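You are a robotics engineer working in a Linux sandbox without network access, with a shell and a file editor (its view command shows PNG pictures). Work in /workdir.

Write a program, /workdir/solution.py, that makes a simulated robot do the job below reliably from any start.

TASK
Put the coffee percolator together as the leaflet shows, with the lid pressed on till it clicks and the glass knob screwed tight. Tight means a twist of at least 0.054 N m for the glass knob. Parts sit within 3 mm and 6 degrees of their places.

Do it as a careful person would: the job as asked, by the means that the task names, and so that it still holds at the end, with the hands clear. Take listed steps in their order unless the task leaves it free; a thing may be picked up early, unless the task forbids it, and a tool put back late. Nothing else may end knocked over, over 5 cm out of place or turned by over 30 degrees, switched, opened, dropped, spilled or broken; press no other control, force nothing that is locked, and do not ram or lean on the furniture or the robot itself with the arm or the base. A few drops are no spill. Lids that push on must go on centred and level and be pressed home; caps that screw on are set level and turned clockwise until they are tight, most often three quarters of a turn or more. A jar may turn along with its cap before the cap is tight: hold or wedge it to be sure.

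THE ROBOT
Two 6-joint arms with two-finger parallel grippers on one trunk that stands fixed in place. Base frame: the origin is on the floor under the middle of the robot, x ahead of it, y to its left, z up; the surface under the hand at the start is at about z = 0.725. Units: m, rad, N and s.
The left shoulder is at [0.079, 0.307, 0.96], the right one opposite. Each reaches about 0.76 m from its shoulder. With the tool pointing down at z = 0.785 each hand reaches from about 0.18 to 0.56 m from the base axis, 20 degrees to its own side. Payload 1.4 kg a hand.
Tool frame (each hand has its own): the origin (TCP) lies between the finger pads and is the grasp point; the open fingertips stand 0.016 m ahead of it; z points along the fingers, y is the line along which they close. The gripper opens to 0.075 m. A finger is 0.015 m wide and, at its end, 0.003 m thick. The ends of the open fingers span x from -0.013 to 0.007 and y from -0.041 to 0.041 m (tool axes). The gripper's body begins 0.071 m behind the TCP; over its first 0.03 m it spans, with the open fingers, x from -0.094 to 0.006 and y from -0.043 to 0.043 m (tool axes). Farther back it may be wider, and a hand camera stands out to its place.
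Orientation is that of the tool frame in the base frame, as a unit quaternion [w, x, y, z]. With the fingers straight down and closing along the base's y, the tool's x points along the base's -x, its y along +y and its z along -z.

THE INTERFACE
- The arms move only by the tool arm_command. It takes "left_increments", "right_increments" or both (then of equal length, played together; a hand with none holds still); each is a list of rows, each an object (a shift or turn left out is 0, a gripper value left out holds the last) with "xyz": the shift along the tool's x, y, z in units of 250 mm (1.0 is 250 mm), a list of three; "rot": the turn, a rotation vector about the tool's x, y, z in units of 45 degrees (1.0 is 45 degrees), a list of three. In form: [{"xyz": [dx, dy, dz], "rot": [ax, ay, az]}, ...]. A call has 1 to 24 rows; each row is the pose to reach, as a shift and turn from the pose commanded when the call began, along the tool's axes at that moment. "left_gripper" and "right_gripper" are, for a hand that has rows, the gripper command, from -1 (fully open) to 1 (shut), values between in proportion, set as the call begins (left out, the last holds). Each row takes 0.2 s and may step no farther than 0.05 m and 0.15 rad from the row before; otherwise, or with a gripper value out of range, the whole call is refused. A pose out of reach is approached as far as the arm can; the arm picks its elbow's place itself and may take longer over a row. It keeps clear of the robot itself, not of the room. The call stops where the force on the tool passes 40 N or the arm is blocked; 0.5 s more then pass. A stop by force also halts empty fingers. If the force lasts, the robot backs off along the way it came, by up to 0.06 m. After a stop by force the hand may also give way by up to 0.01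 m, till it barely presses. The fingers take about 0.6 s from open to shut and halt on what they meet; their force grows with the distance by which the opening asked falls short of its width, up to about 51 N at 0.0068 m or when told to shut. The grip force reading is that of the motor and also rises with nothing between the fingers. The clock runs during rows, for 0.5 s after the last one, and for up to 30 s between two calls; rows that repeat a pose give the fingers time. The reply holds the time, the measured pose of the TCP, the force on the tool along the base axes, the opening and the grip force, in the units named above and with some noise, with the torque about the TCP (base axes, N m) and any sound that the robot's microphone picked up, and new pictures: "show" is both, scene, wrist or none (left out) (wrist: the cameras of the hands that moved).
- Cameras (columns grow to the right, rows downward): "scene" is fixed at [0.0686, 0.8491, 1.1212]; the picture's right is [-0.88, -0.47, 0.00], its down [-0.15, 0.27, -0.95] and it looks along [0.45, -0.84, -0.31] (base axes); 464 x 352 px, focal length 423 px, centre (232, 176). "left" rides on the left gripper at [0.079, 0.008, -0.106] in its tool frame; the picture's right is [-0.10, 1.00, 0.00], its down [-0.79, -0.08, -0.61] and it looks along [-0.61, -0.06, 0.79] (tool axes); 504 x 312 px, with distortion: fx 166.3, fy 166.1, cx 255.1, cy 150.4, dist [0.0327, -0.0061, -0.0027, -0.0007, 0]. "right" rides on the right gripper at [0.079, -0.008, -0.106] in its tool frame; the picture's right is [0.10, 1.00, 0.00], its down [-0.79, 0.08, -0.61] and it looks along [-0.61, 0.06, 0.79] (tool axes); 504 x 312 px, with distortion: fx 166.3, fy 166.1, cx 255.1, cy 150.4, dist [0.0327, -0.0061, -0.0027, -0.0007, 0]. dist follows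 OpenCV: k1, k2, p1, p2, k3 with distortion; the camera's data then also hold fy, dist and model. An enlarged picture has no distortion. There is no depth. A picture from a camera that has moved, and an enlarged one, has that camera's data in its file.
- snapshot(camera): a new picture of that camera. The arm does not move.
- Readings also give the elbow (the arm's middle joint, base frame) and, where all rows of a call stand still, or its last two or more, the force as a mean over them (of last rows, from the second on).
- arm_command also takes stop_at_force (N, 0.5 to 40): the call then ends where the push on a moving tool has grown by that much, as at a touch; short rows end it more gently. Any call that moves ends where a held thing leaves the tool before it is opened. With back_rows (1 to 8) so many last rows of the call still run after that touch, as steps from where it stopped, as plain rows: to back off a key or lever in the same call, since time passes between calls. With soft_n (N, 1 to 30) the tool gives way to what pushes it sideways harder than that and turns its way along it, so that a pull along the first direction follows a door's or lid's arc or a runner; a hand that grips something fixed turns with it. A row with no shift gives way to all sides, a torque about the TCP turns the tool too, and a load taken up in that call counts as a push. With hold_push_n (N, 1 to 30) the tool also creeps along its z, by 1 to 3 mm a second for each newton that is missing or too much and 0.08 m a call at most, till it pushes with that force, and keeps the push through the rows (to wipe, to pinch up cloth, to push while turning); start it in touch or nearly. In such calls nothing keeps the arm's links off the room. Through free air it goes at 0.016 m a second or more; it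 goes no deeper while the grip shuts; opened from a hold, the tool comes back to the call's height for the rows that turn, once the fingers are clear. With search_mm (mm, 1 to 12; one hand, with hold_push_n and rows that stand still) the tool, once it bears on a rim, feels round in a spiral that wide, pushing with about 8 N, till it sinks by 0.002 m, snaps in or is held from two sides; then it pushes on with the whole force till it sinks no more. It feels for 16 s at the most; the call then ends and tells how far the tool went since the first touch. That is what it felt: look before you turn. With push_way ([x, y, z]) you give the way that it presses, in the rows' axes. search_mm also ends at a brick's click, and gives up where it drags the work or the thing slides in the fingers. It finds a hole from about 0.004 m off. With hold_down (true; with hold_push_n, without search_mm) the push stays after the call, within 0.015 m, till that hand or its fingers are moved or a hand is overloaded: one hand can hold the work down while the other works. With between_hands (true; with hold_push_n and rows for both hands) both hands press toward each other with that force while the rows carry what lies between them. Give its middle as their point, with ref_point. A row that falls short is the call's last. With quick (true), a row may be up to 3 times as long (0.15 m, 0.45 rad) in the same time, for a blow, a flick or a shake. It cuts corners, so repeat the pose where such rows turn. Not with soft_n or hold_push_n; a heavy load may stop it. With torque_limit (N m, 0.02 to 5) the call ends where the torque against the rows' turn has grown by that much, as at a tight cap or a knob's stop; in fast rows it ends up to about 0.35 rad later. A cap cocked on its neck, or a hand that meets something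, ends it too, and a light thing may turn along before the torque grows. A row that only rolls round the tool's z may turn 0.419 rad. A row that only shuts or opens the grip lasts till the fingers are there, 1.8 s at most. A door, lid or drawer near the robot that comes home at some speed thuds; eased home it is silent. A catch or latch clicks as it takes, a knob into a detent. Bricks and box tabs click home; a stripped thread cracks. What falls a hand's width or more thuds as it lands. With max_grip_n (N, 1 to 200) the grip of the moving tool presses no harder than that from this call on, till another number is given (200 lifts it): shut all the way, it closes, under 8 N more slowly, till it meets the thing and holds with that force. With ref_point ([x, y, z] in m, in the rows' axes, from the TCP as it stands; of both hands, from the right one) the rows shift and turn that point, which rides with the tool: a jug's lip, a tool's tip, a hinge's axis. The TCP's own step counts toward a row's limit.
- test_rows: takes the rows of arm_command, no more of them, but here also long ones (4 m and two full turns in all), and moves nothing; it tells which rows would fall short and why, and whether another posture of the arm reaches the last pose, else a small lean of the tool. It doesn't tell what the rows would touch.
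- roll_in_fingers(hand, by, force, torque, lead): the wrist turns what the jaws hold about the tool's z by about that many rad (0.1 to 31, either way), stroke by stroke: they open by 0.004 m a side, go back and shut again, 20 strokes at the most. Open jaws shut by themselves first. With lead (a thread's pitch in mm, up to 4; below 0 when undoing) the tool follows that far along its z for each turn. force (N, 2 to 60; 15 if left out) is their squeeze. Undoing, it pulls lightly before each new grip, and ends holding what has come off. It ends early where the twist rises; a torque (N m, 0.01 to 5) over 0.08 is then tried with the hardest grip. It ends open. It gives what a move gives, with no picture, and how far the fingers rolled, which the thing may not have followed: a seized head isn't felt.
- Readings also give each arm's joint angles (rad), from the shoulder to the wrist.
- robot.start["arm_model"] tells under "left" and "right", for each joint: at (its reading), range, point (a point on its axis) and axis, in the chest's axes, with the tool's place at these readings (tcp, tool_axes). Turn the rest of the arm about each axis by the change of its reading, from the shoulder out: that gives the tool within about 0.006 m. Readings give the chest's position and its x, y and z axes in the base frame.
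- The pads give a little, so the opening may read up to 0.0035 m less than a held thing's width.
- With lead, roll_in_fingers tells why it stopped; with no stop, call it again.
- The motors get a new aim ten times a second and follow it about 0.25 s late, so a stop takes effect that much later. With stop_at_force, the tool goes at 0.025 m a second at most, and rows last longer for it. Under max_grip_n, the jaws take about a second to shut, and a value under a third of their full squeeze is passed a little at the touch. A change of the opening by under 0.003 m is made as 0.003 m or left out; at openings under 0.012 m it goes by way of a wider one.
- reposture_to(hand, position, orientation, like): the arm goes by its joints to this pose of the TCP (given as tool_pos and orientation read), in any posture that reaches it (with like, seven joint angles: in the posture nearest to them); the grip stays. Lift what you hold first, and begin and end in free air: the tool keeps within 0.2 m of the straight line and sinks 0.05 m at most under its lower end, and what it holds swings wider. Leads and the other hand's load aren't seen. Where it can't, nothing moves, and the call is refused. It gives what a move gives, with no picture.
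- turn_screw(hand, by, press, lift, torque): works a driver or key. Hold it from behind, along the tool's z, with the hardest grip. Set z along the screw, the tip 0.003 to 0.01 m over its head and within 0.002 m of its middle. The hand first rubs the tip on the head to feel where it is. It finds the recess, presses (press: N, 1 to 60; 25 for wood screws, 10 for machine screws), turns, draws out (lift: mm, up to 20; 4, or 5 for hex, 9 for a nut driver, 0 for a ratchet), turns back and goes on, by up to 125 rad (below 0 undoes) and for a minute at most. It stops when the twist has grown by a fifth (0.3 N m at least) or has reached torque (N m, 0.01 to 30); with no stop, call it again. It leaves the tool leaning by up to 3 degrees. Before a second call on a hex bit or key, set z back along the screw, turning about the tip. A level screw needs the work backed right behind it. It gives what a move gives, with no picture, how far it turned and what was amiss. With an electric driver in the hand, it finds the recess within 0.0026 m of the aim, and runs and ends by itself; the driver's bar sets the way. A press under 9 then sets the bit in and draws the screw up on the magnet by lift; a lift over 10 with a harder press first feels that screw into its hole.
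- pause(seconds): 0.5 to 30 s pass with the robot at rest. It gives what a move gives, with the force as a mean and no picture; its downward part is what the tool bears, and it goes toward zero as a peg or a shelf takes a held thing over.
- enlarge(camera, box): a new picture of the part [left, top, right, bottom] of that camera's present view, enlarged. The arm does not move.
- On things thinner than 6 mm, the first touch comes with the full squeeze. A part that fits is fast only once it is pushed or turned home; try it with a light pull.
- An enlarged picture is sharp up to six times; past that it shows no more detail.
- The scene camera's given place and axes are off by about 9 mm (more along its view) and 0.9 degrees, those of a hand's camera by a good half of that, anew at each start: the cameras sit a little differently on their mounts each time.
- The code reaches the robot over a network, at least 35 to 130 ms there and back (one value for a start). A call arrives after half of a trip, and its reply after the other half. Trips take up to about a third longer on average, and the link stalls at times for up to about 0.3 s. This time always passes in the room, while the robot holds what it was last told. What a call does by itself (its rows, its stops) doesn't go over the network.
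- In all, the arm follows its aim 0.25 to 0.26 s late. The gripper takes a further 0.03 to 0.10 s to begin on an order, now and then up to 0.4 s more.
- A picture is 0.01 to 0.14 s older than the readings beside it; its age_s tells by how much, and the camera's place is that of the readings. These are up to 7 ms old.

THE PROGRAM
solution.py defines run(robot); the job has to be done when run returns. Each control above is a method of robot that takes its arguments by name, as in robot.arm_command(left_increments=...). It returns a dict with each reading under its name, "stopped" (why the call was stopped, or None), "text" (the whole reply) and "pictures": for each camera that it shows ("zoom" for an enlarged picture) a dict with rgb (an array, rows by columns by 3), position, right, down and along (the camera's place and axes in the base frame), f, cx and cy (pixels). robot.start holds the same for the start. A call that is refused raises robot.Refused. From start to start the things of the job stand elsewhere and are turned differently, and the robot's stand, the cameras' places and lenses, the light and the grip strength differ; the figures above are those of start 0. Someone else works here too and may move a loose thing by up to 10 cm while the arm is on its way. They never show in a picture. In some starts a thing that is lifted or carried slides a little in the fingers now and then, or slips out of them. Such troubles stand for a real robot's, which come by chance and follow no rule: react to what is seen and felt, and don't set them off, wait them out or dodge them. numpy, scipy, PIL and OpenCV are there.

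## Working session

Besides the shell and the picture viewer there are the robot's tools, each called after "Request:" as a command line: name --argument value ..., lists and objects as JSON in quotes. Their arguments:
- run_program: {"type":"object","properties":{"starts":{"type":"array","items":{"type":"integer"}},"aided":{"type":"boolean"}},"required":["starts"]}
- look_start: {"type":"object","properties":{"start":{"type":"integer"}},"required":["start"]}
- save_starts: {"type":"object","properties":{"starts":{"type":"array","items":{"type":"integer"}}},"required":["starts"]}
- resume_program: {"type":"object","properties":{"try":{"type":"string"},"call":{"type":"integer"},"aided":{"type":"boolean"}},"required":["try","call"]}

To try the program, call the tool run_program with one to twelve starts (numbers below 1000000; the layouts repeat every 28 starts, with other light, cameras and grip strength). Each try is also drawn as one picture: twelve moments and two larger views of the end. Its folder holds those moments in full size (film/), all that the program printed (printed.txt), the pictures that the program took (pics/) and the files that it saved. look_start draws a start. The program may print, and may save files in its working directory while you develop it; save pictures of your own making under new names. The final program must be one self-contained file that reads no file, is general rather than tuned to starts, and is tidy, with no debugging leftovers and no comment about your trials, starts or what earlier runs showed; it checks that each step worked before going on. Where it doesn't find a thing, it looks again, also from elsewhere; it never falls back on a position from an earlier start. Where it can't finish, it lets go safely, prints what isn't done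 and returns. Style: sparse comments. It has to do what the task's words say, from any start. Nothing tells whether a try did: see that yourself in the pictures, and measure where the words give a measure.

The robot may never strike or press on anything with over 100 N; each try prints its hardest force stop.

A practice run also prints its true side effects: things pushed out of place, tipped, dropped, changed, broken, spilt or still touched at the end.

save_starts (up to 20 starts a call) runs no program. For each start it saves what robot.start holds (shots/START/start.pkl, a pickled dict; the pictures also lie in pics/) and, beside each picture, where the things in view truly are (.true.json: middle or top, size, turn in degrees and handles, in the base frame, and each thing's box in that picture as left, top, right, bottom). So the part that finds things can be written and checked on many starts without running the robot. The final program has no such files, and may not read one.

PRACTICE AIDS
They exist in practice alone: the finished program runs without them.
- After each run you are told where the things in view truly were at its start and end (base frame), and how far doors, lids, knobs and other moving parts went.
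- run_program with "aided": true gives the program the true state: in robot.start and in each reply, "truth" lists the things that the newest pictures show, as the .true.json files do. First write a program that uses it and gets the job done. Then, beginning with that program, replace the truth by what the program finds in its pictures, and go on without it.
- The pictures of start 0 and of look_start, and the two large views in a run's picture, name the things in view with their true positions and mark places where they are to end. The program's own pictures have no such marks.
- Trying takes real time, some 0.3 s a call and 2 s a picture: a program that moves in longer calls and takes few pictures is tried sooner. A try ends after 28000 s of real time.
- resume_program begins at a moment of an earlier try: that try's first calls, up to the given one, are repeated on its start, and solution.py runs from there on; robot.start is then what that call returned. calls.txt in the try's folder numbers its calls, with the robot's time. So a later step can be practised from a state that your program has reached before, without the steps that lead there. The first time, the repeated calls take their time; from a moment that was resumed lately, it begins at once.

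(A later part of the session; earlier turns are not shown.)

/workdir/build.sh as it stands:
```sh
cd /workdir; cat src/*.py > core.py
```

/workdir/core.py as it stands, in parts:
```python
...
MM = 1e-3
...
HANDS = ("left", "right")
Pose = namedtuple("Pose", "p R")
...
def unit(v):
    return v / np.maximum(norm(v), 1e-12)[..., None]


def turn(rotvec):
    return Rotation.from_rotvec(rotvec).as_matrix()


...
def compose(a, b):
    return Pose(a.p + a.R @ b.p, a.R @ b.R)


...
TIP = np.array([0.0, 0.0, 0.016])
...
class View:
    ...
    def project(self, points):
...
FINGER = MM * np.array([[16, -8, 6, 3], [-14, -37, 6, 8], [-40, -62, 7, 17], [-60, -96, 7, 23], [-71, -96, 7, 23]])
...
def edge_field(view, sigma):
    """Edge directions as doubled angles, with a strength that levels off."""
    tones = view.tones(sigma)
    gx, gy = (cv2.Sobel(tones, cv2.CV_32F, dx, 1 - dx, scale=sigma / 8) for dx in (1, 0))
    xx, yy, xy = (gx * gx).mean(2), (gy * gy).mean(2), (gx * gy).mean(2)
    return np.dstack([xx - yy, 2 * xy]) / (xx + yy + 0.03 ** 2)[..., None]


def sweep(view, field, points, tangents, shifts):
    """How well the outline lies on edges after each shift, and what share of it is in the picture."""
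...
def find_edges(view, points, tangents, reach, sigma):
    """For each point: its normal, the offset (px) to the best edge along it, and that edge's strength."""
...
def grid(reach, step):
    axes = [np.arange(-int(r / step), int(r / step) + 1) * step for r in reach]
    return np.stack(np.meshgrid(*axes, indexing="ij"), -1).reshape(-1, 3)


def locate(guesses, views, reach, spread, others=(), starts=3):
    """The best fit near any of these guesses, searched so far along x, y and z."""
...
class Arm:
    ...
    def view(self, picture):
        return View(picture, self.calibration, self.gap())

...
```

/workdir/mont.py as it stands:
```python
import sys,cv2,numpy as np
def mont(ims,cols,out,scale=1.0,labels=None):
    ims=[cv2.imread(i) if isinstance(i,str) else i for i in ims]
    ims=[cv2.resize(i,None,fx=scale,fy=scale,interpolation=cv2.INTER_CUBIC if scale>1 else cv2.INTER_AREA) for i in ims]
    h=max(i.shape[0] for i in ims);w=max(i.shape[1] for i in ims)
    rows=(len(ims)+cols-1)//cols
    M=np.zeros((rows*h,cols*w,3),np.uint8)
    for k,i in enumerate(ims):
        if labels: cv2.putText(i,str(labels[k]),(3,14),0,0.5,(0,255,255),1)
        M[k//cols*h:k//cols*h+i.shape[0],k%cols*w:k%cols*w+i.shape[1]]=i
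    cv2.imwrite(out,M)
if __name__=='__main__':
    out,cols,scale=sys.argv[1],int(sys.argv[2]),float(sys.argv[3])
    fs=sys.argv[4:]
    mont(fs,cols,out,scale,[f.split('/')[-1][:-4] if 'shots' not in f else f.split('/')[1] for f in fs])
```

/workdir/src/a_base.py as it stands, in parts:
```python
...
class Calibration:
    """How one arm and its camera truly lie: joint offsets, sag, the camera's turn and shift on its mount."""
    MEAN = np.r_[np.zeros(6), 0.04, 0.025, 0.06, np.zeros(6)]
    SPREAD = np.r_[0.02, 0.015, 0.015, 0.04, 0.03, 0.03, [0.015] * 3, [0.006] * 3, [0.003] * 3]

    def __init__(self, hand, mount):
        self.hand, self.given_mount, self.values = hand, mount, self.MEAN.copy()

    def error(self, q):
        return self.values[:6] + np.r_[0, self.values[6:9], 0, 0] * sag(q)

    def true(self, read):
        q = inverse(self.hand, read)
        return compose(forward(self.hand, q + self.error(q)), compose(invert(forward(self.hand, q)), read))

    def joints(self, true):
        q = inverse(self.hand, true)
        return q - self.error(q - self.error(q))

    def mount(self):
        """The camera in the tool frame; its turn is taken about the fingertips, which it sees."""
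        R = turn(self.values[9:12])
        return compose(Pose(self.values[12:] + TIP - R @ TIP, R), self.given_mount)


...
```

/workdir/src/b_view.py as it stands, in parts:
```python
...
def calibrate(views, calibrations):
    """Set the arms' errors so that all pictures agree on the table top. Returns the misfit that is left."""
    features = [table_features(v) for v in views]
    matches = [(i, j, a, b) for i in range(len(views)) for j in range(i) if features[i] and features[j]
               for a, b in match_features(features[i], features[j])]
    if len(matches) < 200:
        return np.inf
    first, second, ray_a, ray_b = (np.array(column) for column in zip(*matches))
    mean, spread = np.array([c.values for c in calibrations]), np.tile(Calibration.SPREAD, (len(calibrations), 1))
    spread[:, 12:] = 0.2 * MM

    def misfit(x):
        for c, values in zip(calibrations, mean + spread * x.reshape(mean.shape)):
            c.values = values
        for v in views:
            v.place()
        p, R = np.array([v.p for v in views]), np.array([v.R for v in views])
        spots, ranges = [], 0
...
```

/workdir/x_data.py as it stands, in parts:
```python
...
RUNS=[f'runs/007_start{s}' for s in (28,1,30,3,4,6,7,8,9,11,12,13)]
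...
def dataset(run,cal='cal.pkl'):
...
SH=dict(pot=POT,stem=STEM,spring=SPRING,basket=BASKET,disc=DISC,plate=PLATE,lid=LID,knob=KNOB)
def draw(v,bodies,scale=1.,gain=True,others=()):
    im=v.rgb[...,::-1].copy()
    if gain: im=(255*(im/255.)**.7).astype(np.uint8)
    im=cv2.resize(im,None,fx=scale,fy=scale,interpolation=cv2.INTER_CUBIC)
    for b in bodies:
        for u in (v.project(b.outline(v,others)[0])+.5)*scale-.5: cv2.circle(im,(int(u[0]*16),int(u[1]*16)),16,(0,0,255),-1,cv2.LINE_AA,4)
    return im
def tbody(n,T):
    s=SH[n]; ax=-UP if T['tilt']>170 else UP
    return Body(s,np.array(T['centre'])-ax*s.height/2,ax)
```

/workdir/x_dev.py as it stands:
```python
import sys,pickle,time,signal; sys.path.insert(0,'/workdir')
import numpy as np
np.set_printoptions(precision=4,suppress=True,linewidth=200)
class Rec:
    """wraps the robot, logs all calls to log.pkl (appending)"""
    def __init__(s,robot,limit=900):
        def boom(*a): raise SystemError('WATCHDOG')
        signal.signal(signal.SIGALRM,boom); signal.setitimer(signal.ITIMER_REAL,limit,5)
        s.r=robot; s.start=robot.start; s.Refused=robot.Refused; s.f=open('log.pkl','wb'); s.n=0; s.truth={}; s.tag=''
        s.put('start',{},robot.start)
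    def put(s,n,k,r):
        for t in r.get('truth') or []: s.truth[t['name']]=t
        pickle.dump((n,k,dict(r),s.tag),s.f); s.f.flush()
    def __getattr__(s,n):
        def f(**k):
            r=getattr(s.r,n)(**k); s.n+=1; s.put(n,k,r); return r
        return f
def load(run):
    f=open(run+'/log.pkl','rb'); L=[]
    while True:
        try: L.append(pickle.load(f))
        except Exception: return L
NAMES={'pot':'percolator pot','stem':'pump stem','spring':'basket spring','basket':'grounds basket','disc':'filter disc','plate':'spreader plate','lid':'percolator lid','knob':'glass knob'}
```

View /workdir/v/a.png

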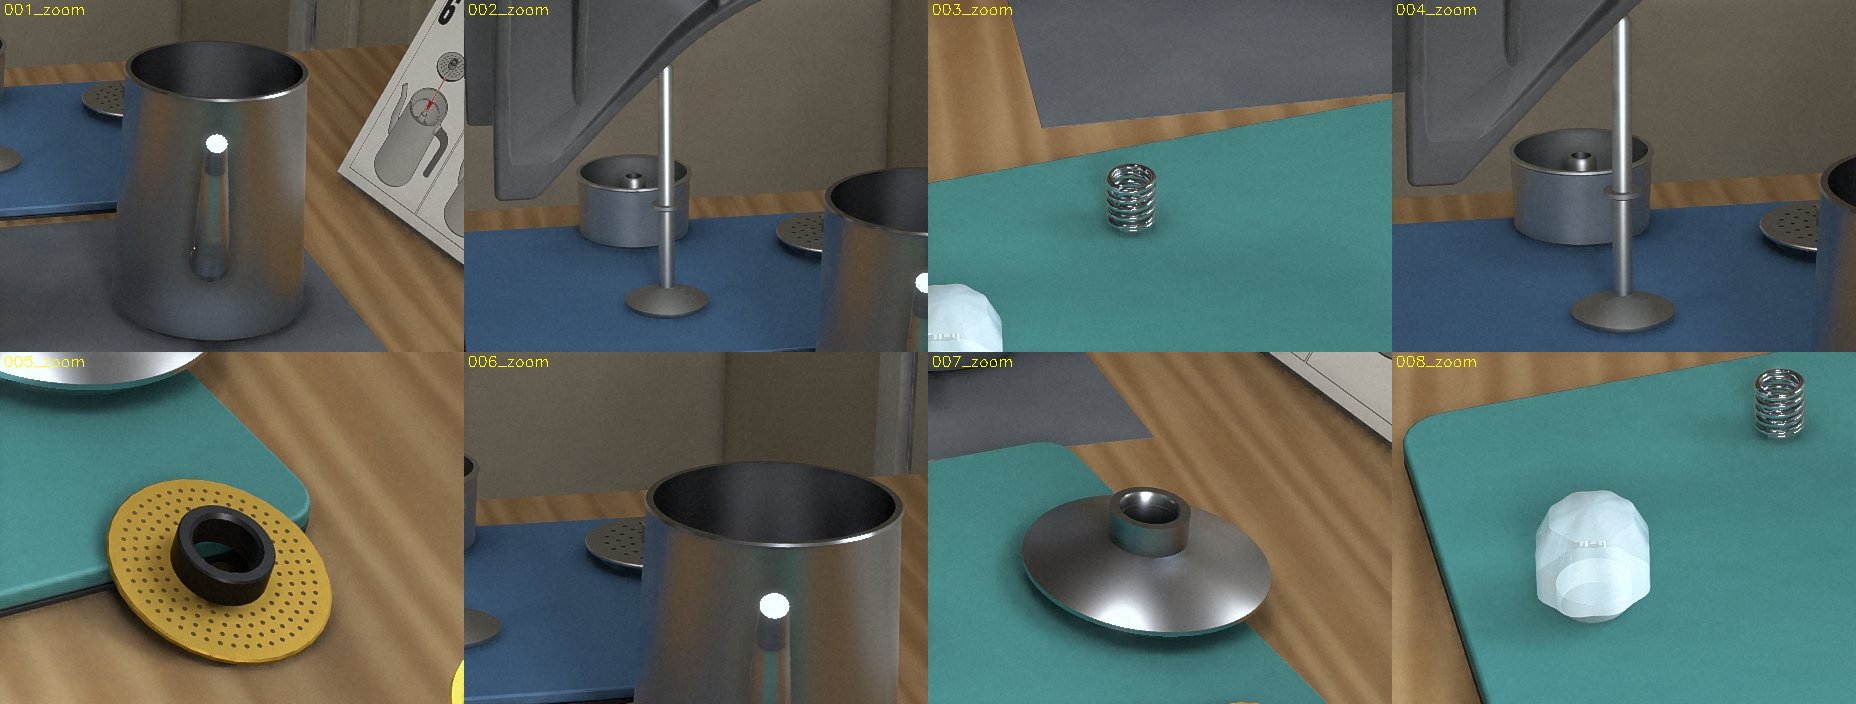

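View /workdir/v/b.png

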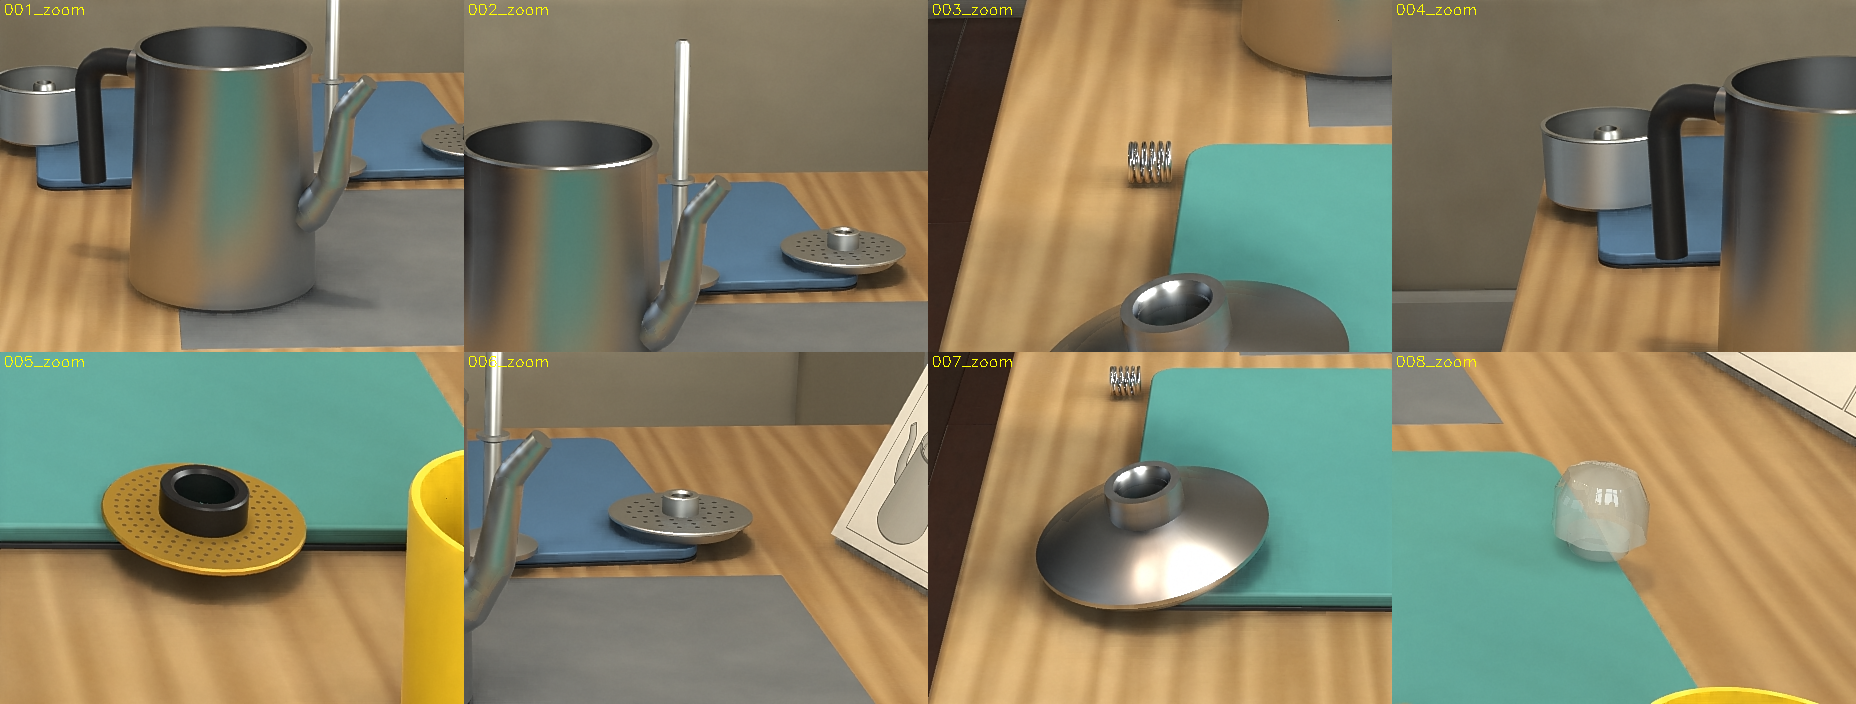

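```bash
cd /workdir; export OMP_NUM_THREADS=1; ./build.sh; cat > x_t2.py <<'E'
from x_data import *
ims=[];lab=[]
for r in ('runs/007_start9','runs/007_start4'):
    for v in dataset(r,None)[1]:
        if v.tag=='finger' and v.hand=='left':
            im=(255*(v.rgb[...,::-1]/255.)**.7).astype(np.uint8).copy()
            for side in (-1,1):
                for y in (0,1):
                  for xi in (1,2):
                    P=np.array([[f[xi],side*(v.gap/2+y*f[3]),f[0]] for f in FINGER])
                    uv=v.project(v.tool.p+P@v.tool.R.T)
                    cv2.polylines(im,[uv.astype(np.int32)],False,(0,0,255) if y==0 else (0,255,0),1,cv2.LINE_AA)
            ims.append(im); lab.append(f'{v.gap:.4f}')
mont(ims,3,'v/a.png',1.25,lab)
E
timeout 100 python3 x_t2.py
```

```text
bash: ./build.sh: Permission denied
```

View /workdir/v/a.png

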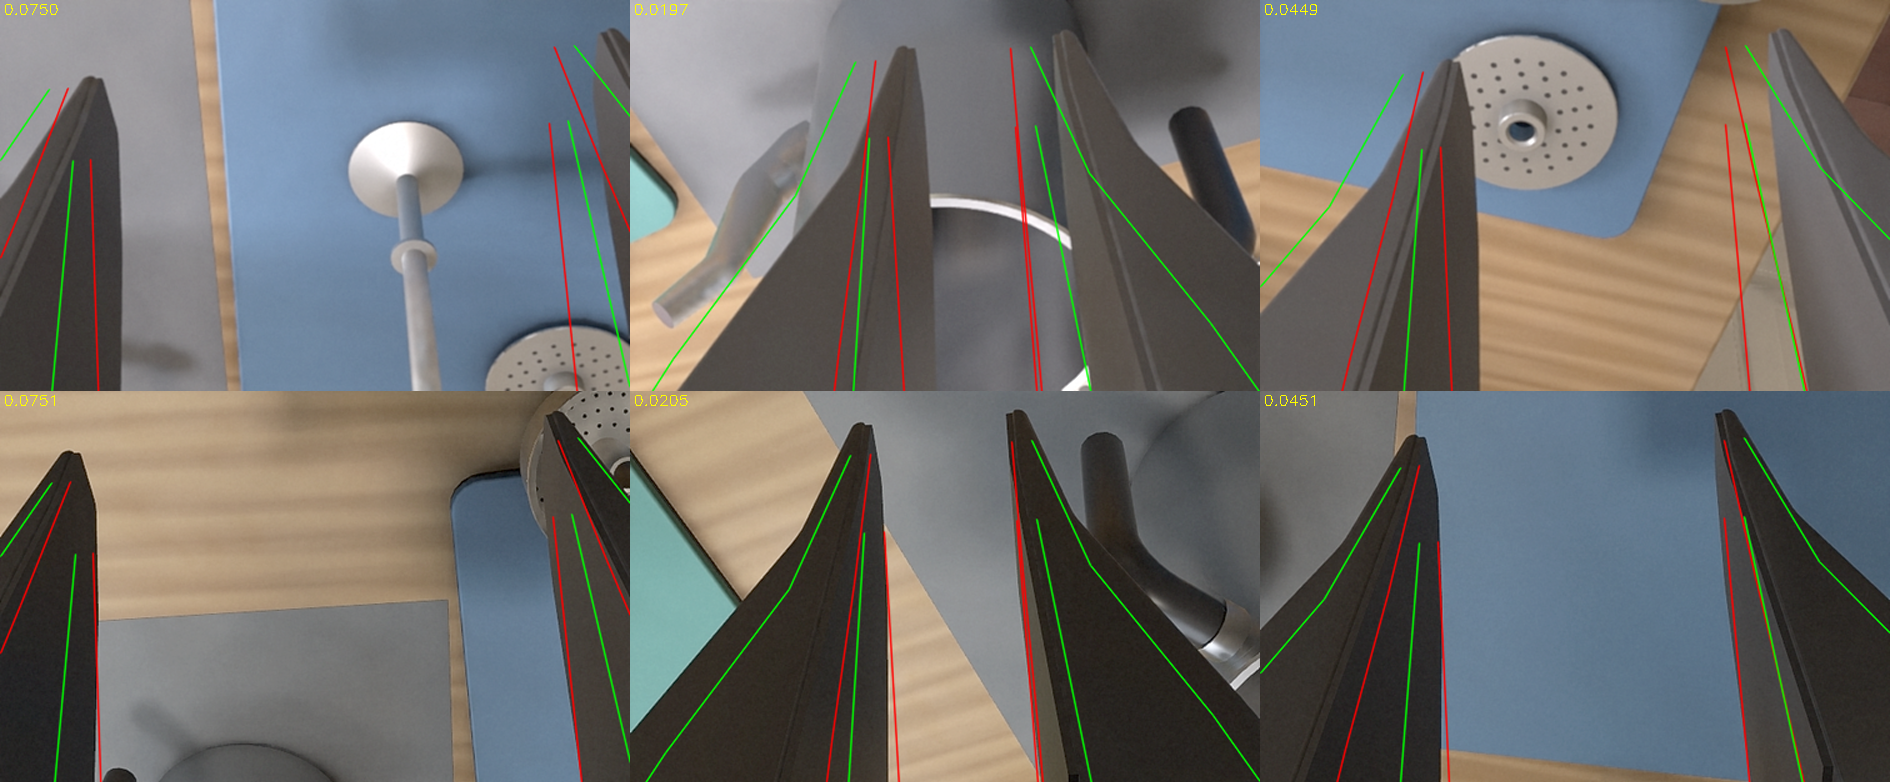

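```bash
cd /workdir; export OMP_NUM_THREADS=1; chmod +x build.sh; cat > x_fin.py <<'E'
from x_data import *
from scipy.optimize import least_squares
def lines(P,gap):
    xn,x1,x2,x3,x4,t0,t1,t2,zk,t3,t4,y0,xk=P
    inner=[(xn,y0,16),(x1,y0,16),(x2,y0,4),(x3,y0,-8),(x4,y0,-24)]
    outer=[(xn,y0,16),(xn,t0,16),(xn,t1,4),(xk,t2,zk),(xk,t3,-25),(xk,t4,-38)]
    pts=[];tan=[]
    for side in(-1,1):
        for L,ns in((inner,(8,8,8,8)),(outer,(4,8,8,8,8))):
            L=(np.array(L)*MM+[0,gap/2,0])*[1,side,1]
            for a,b,n in zip(L,L[1:],ns):
                pts.append(a+(b-a)*((np.arange(n)+.5)/n)[:,None]); tan.append(np.tile(unit(b-a),(n,1)))
    return np.vstack(pts),np.vstack(tan)
P=np.array([6,-6,-17,-29,-45,3,5,8,-14,12,16,0,6.])
cams=[]
for r in RUNS:
    rig,V=dataset(r,None)
    for h in HANDS:
        vs=[v for v in V if v.tag=='finger' and v.hand==h]
        if vs: cams.append([r,h,vs,np.zeros(6)])
    del V
def put(v,x):
    m=v.calibration.given_mount; R=turn(x[3:]); v.tool=Pose(np.zeros(3),np.eye(3))
    v.p,v.R=compose(Pose(x[:3]+TIP-R@TIP,R),m)
sh=grid((.012,.012,.012),.001)
for c in cams:
    sc=0
    for v in c[2]:
        put(v,c[3]); sc=sc+sweep(v,edge_field(v,3),*lines(P,v.gap),sh)
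    c[3][:3]=-sh[sc.argmax()]
for it,reach in enumerate((12,8,6,4,3,3,2.5,2.5)):
    D=[]
    for k,c in enumerate(cams):
        for v in c[2]:
            put(v,c[3]); uv,n,o,s=find_edges(v,*lines(P,v.gap),reach,max(1,reach/5)); D.append((k,v,uv+n*o[:,None],n,s))
    def res(x):
        Q=x[:len(P)]; X=x[len(P):].reshape(-1,6)*MM; out=[]
        for k,v,t,n,s in D:
            put(v,X[k]); r=((v.project(lines(Q,v.gap)[0])-t)*n).sum(1)/(reach*.25); out.append(np.sqrt(s*.3*np.log1p(r*r))*np.sign(r))
        return np.r_[np.concatenate(out),(X/[.003,.003,.003,.007,.007,.007]).ravel(),(Q[[0,12]]-6.3)/.7,Q[11]/.3]
    x=np.r_[P,np.concatenate([c[3] for c in cams])/MM]
    r0=res(x); J=np.zeros((len(r0),len(x)))
    for rep in range(2):
        r0=res(x)
        for j in range(len(P)):
            e=np.zeros(len(x)); e[j]=.02; J[:,j]=(res(x+e)-r0)/.02
        own=np.concatenate([np.full(len(d[4]),d[0]) for d in D]+[np.repeat(np.arange(len(cams)),6),[-1]*3])
        for j in range(6):
            e=np.zeros(len(x)); e[len(P)+j::6]=.02; d=(res(x+e)-r0)/.02
            for k in range(len(cams)): J[:,len(P)+6*k+j]=d*(own==k)
        x-=.7*np.linalg.solve(J.T@J+.05*np.eye(len(x)),J.T@r0)
    P=x[:len(P)]
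    for k,c in enumerate(cams): c[3]=x[len(P)+6*k:len(P)+6*k+6]*MM
    print(it,P.round(2),(r0**2).sum())
X=np.array([c[3] for c in cams])*1000; print(X.round(1)); print(X.mean(0),X.std(0))
pickle.dump((P,{(c[0],c[1]):c[3] for c in cams}),open('fin.pkl','wb'))
ims=[]
for c in cams[::4]:
    for v in c[2][::2]:
        put(v,c[3]); im=(255*(v.rgb[...,::-1]/255.)**.7).astype(np.uint8).copy()
        for u in v.project(lines(P,v.gap)[0]): cv2.circle(im,(int(u[0]*16),int(u[1]*16)),20,(0,0,255),-1,cv2.LINE_AA,4)
        ims.append(im)
mont(ims,4,'v/a.png',1)
E
time timeout 500 python3 x_fin.py
```

```text
0 [  6.71  -4.59 -15.76 -22.01 -35.38   2.86   4.95   7.98 -11.86  13.43  18.14   0.15   6.74] 545.7201202584204
1 [  7.34  -3.77 -14.95 -22.36 -31.68   2.86   4.99   7.73 -11.63  13.32  18.74   0.16   7.53] 492.5991955966698
2 [  8.26  -2.74 -13.91 -21.5  -30.4    2.88   5.01   7.69 -11.54  13.31  18.75   0.15   8.47] 587.399947001538
3 [ 10.15  -0.77 -11.94 -19.58 -28.45   2.88   5.01   7.7  -11.46  13.35  18.79   0.13  10.31] 846.3109644541152
4 [ 12.01   1.16 -10.01 -17.68 -26.57   2.89   5.02   7.72 -11.38  13.41  18.84   0.12  12.11] 1145.4267750775407
5 [ 13.48   2.64  -8.54 -16.22 -25.1    2.88   5.02   7.73 -11.33  13.43  18.87   0.12  13.53] 1259.771897923334
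6 [ 14.92   4.1   -7.08 -14.78 -23.66   2.89   5.02   7.75 -11.28  13.47  18.9    0.11  14.92] 1563.12206785539
7 [ 16.18   5.36  -5.82 -13.52 -22.41   2.88   5.01   7.76 -11.25  13.49  18.92   0.11  16.16] 1713.2294080041875
[[  2.3  -1.   12.3   2.3   1.9   7.6]
 [ 10.    0.7  -5.2   4.1   0.9  -2.7]
 [  2.7   1.4   8.5  -3.7   1.4  -1.4]
 [  5.2   1.    8.7  -2.6  -0.1  -4.2]
 [ 11.    3.1  -2.4   1.8  -4.6  -3.3]
 [ -0.9   0.5   3.3  -4.6  -3.5   1.1]
 [ 14.9  -4.1  -0.3  -2.6  -2.3  -5.5]
 [  8.3  -0.1   1.2  -2.4   0.2   7.2]
 [ 10.5   0.6  -9.4   6.6 -13.   -1. ]
 [  5.7  -9.8   4.5   1.7   8.9   3. ]
 [ 17.7  -4.3  -3.2  -4.9   3.1   2.9]
 [  8.4  -4.8  -1.2  -2.5   2.9 -11. ]
 [  9.    4.8   5.4   2.5   1.4   7.9]
 [ 12.4   2.6   1.5   8.4   7.3  -6.8]
 [ 22.2   5.7  -3.6  -9.6   7.8   8.7]
 [ -0.9   2.1   4.6  -8.   -3.5  -1.1]
 [  7.9  -6.1   0.8  -3.8   0.5   4.7]
 [  4.2   0.   -0.2 -10.1  -1.1  -2. ]
 [  9.3   0.5  -0.8  -3.7   1.8  -0.7]
 [ 13.5  -2.   -2.3   0.8   5.7   4.7]
 [ 12.    1.9  -7.4  -0.6   4.3   4.7]
 [  8.8   4.7  -3.1   4.5  -0.5  -9.6]
 [  9.5   1.2   0.3  -6.5   1.4   3.3]
 [  8.1   1.2   2.2   1.3  -2.3  -4. ]]
[ 8.8256  0.0014  0.5893 -1.3104  0.7801  0.1061] [5.2701 3.562  4.9938 4.7644 4.5054 5.3743]
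real	0m21.872s
user	0m19.259s
sys	0m1.707s
```

View /workdir/v/a.png

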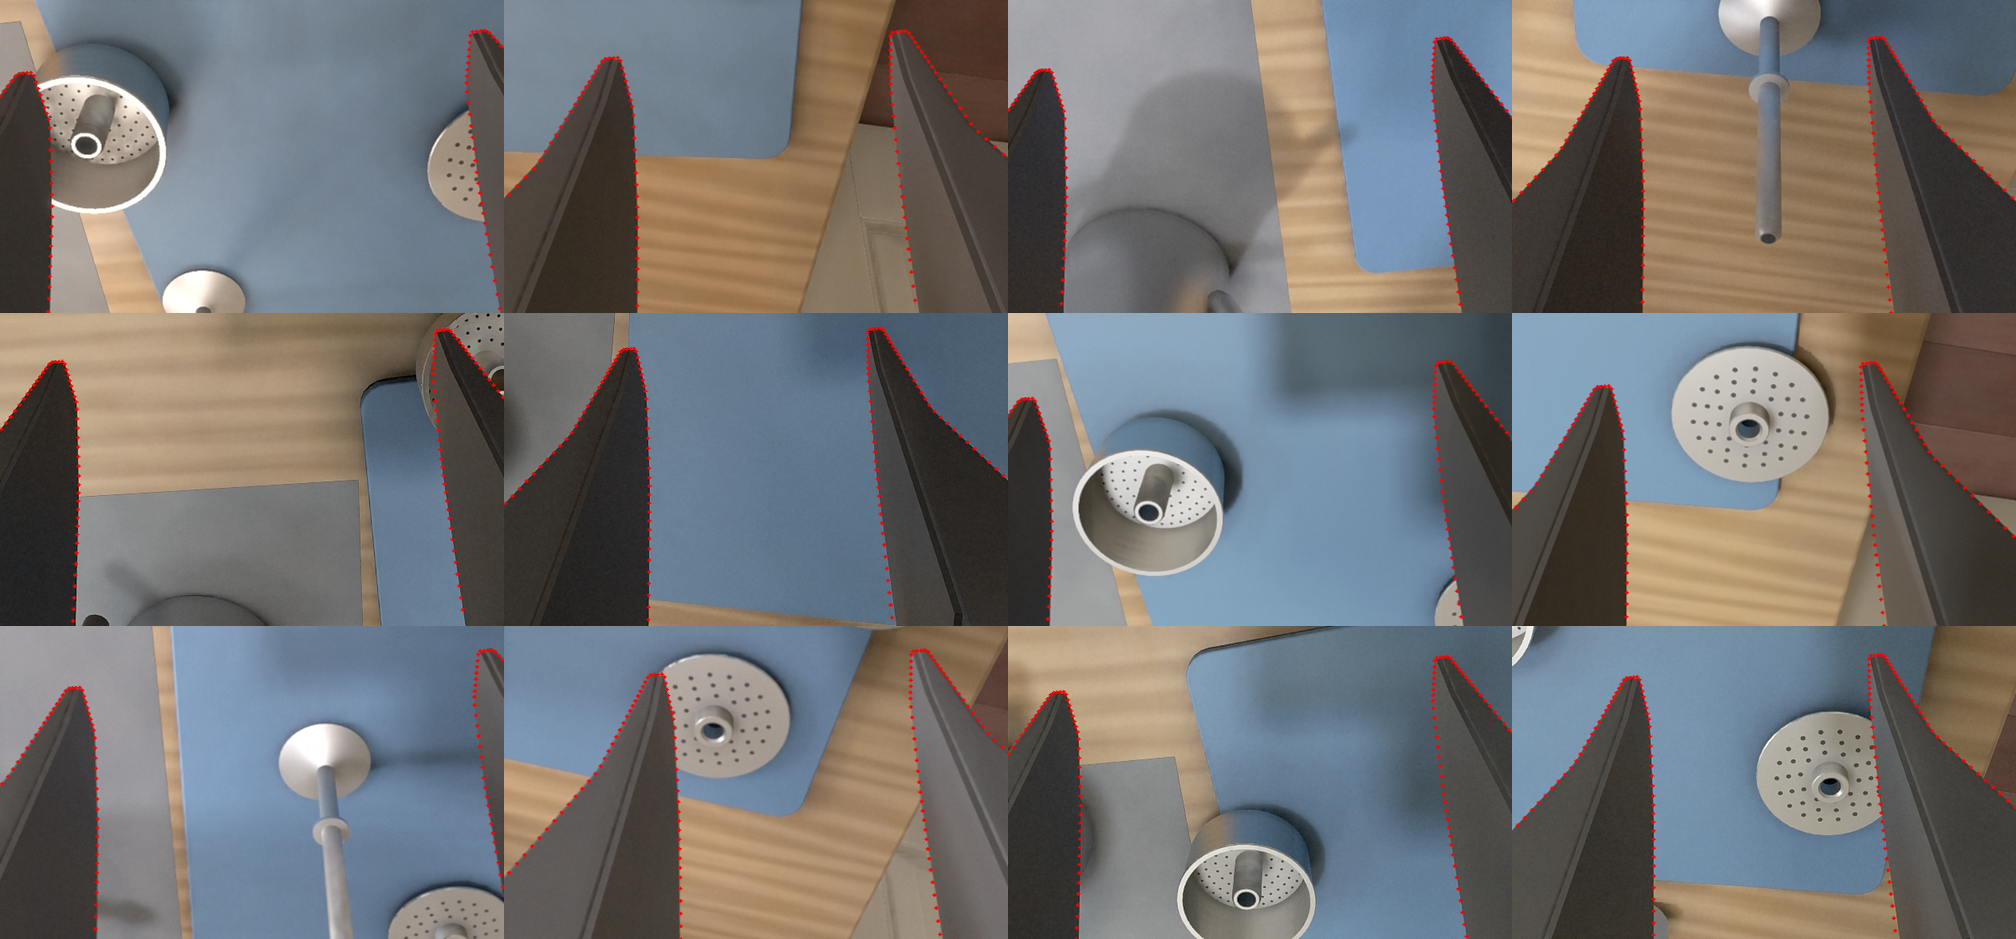

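```bash
cd /workdir; export OMP_NUM_THREADS=1; cat > src/c1b_mount.py <<'E'


# ---------------------------------------------------------------- calibration of a camera's mount

# A finger's outline as its camera sees it (mm, y from the pad's face): along the pad, and along the back.
FINGER_OUTLINE = ([(6.7, 0.1, 16), (-4.1, 0.1, 16), (-15.3, 0.1, 4), (-23, 0.1, -8), (-31.9, 0.1, -24)],
                  [(6.7, 0.1, 16), (6.7, 2.9, 16), (6.7, 5, 4), (6.7, 7.75, -11.25), (6.7, 13.5, -25), (6.7, 18.9, -38)])


def finger_outline(view):
    lines = [(MM * np.array(line) + [0, view.gap / 2, 0]) * [1, side, 1] for line in FINGER_OUTLINE for side in (-1, 1)]
    pieces = [(a, b) for line in lines for a, b in zip(line, line[1:])]
    points = np.vstack([np.linspace(a, b, 9)[1:-1] for a, b in pieces])
    tangents = np.repeat([unit(b - a) for a, b in pieces], 7, 0)
    return view.tool.p + points @ view.tool.R.T, tangents @ view.tool.R.T


def calibrate_mount(views, calibration):
    """Place the camera on the hand so that the fingers show where they are. Returns the share of edges that fit."""
    def place(x):
        calibration.values[9:] = Calibration.SPREAD[9:] * x
        for v in views:
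            v.place()

    place(np.zeros(6))
    shifts = grid([15 * MM] * 3, MM)
    scores = sum(sweep(v, edge_field(v, 3), *finger_outline(v), shifts @ v.tool.R.T) for v in views)
    x = np.r_[0, 0, 0, -shifts[scores.argmax()] / Calibration.SPREAD[12:]]
    for reach in (12, 8, 6, 4, 3, 2.5, 2.5):
        place(x)
        edges = [find_edges(v, *finger_outline(v), reach, max(1, reach / 5)) for v in views]
        uv, n, offset, strength = (np.concatenate(column) for column in zip(*edges))
        J = []
        for e in 0.01 * np.eye(6):
            place(x + e)
            J.append(((np.vstack([v.project(finger_outline(v)[0]) for v in views]) - uv) * n).sum(1) / 0.01)
        J, step = np.array(J).T, np.zeros(6)
        for _ in range(4):
            w = 0.3 * strength / ((0.25 * reach) ** 2 + (offset - J @ step) ** 2)
            step = np.linalg.solve(J.T @ (J * w[:, None]) + np.eye(6), J.T @ (w * offset) - x)
        x += step
    place(x)
    return np.mean(strength * np.exp(-(offset / 1.5) ** 2))
E
sed -i 's/\[0.006\] \* 3, \[0.003\] \* 3\]/[0.006] * 3, [0.005] * 3]/' src/a_base.py
sed -i 's/    spread\[:, 12:\] = 0.2 \* MM/    spread[:, 9:] = [0.003] * 3 + [0.2 * MM] * 3/' src/b_view.py
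./build.sh; ls src; cat > x_t3.py <<'E'
from x_data import *
E={}
for r in RUNS:
    rig,V=dataset(r,None); t=time.time()
    q=[calibrate_mount([v for v in V if v.tag=='finger' and v.hand==h],rig.arms[h].calibration) for h in HANDS]
    t1=time.time()-t
    m=calibrate([v for v in V if v.tag=='survey'],[rig.arms[h].calibration for h in HANDS])
    pickle.dump({h:rig.arms[h].calibration.values for h in HANDS},open(r+'/cal.pkl','wb'))
    s=''
    for v in V:
        v.place(); n=v.tag[:-1]
        if n in('pot','plate','disc','lid') and v.tag[-1]=='0':
            g=tbody(n,v.truth[n])
            if 3<v.truth[n]['tilt']: continue
            b=locate([g],[v],(.02,.02,0),(.02,.02,.005,15)); s+=f' {n} {((b.middle-g.middle)*1000).round(1)} {b.tilt:.1f}'
    print(r[9:],np.round(q,2),round(t1,1),round(m*1000,1),s,flush=True)
E
time timeout 550 python3 x_t3.py
```

```text
a_base.py
b_view.py
c1_fit.py
c1b_mount.py
c2_parts.py
d_arm.py
start28 [0.61 0.7 ] 3.1 1.5  pot [ 0.   8.1 -2.4] 1.5 plate [-1.8  2.1  0.7] 1.3 lid [-11.3   1.1   2.7] 3.3 disc [-12.5   1.6  -0.3] 4.5
start1 [0.62 0.66] 3.0 0.9  pot [-10.   -0.7  -3.7] 1.4 disc [10.   3.6  5.6] 0.6
start30 [0.72 0.62] 3.1 1.4  pot [17.9 -0.6 -0.5] 0.5
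start3 [0.7  0.69] 3.6 1.6  pot [-8.5 -2.5 -2. ] 0.9
start4 [0.73 0.6 ] 3.0 1.2  pot [-9.6 -1.7 -2. ] 1.4 plate [-16.6  -4.9  -1.1] 2.0 lid [-3.  -0.9  2.5] 2.7 disc [-5.9 -1.1  5.9] 0.4
start6 [0.72 0.69] 3.2 1.2  pot [13.9 -6.3 -2.2] 0.7
start7 [0.6 0.7] 3.3 1.4  pot [-9.  -0.5 -2.8] 1.1 plate [-9.9 -2.2 -0.4] 2.3 lid [-15.1   2.7   0.5] 3.5
start8 [0.65 0.62] 3.0 1.3  pot [14.8 -1.1 -3.7] 0.8 plate [16.7 -2.3 -1. ] 1.0 lid [ 3.8 -9.1 -2.1] 2.5 disc [ 4.9 -5.4  7.3] 0.4
start9 [0.6  0.68] 3.3 1.2  pot [ 3.8 -9.3 -3.6] 0.8 plate [ 5.6 -6.5 -1.4] 1.7 lid [-11.5  -2.8  -1.1] 2.7
start11 [0.69 0.72] 3.0 1.5  pot [ 4.5  7.9 -8.7] 1.3 plate [-2.3  8.  -2.5] 4.1 lid [-5.4 -5.9 -1.7] 3.4 disc [-7.7 -3.1  4.9] 1.6
start12 [0.7  0.73] 3.1 1.6  pot [-11.9  -1.7  -3.4] 0.9 plate [-10.5   6.7   4.2] 2.3 lid [-13.9   3.1  -1.3] 3.2 disc [-14.1  -2.7   2.5] 0.2
start13 [0.69 0.69] 3.1 1.4  pot [-4.3  4.  -1.7] 0.9 lid [-2.6  5.  -1.5] 4.2 disc [-0.9  4.5  3.9] 0.7
real	1m51.601s
user	1m37.956s
sys	0m11.655s
```

```bash
cd /workdir; export OMP_NUM_THREADS=1; cat > x_t4.py <<'E'
from x_data import *
D={}
for r in RUNS:
    for v in dataset(r)[1]:
        if v.tag[:-1] in SH: v.run=r; D.setdefault(v.tag[:-1],{}).setdefault(r,[]).append(v)
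pickle.dump(D,open('parts.pkl','wb'))
for out,names in(('a',('basket','lid')),('b',('knob','spring'))):
    ims=[]
    for n in names:
        for r in list(D[n])[:6]:
            ims.append(draw(D[n][r][-1 if len(ims)%3 else 0],[],1.25))
    mont(ims,3,f'v/{out}.png',1)
E
time timeout 550 python3 x_t4.py
```

```text
real	0m1.616s
user	0m1.238s
sys	0m0.313s
```

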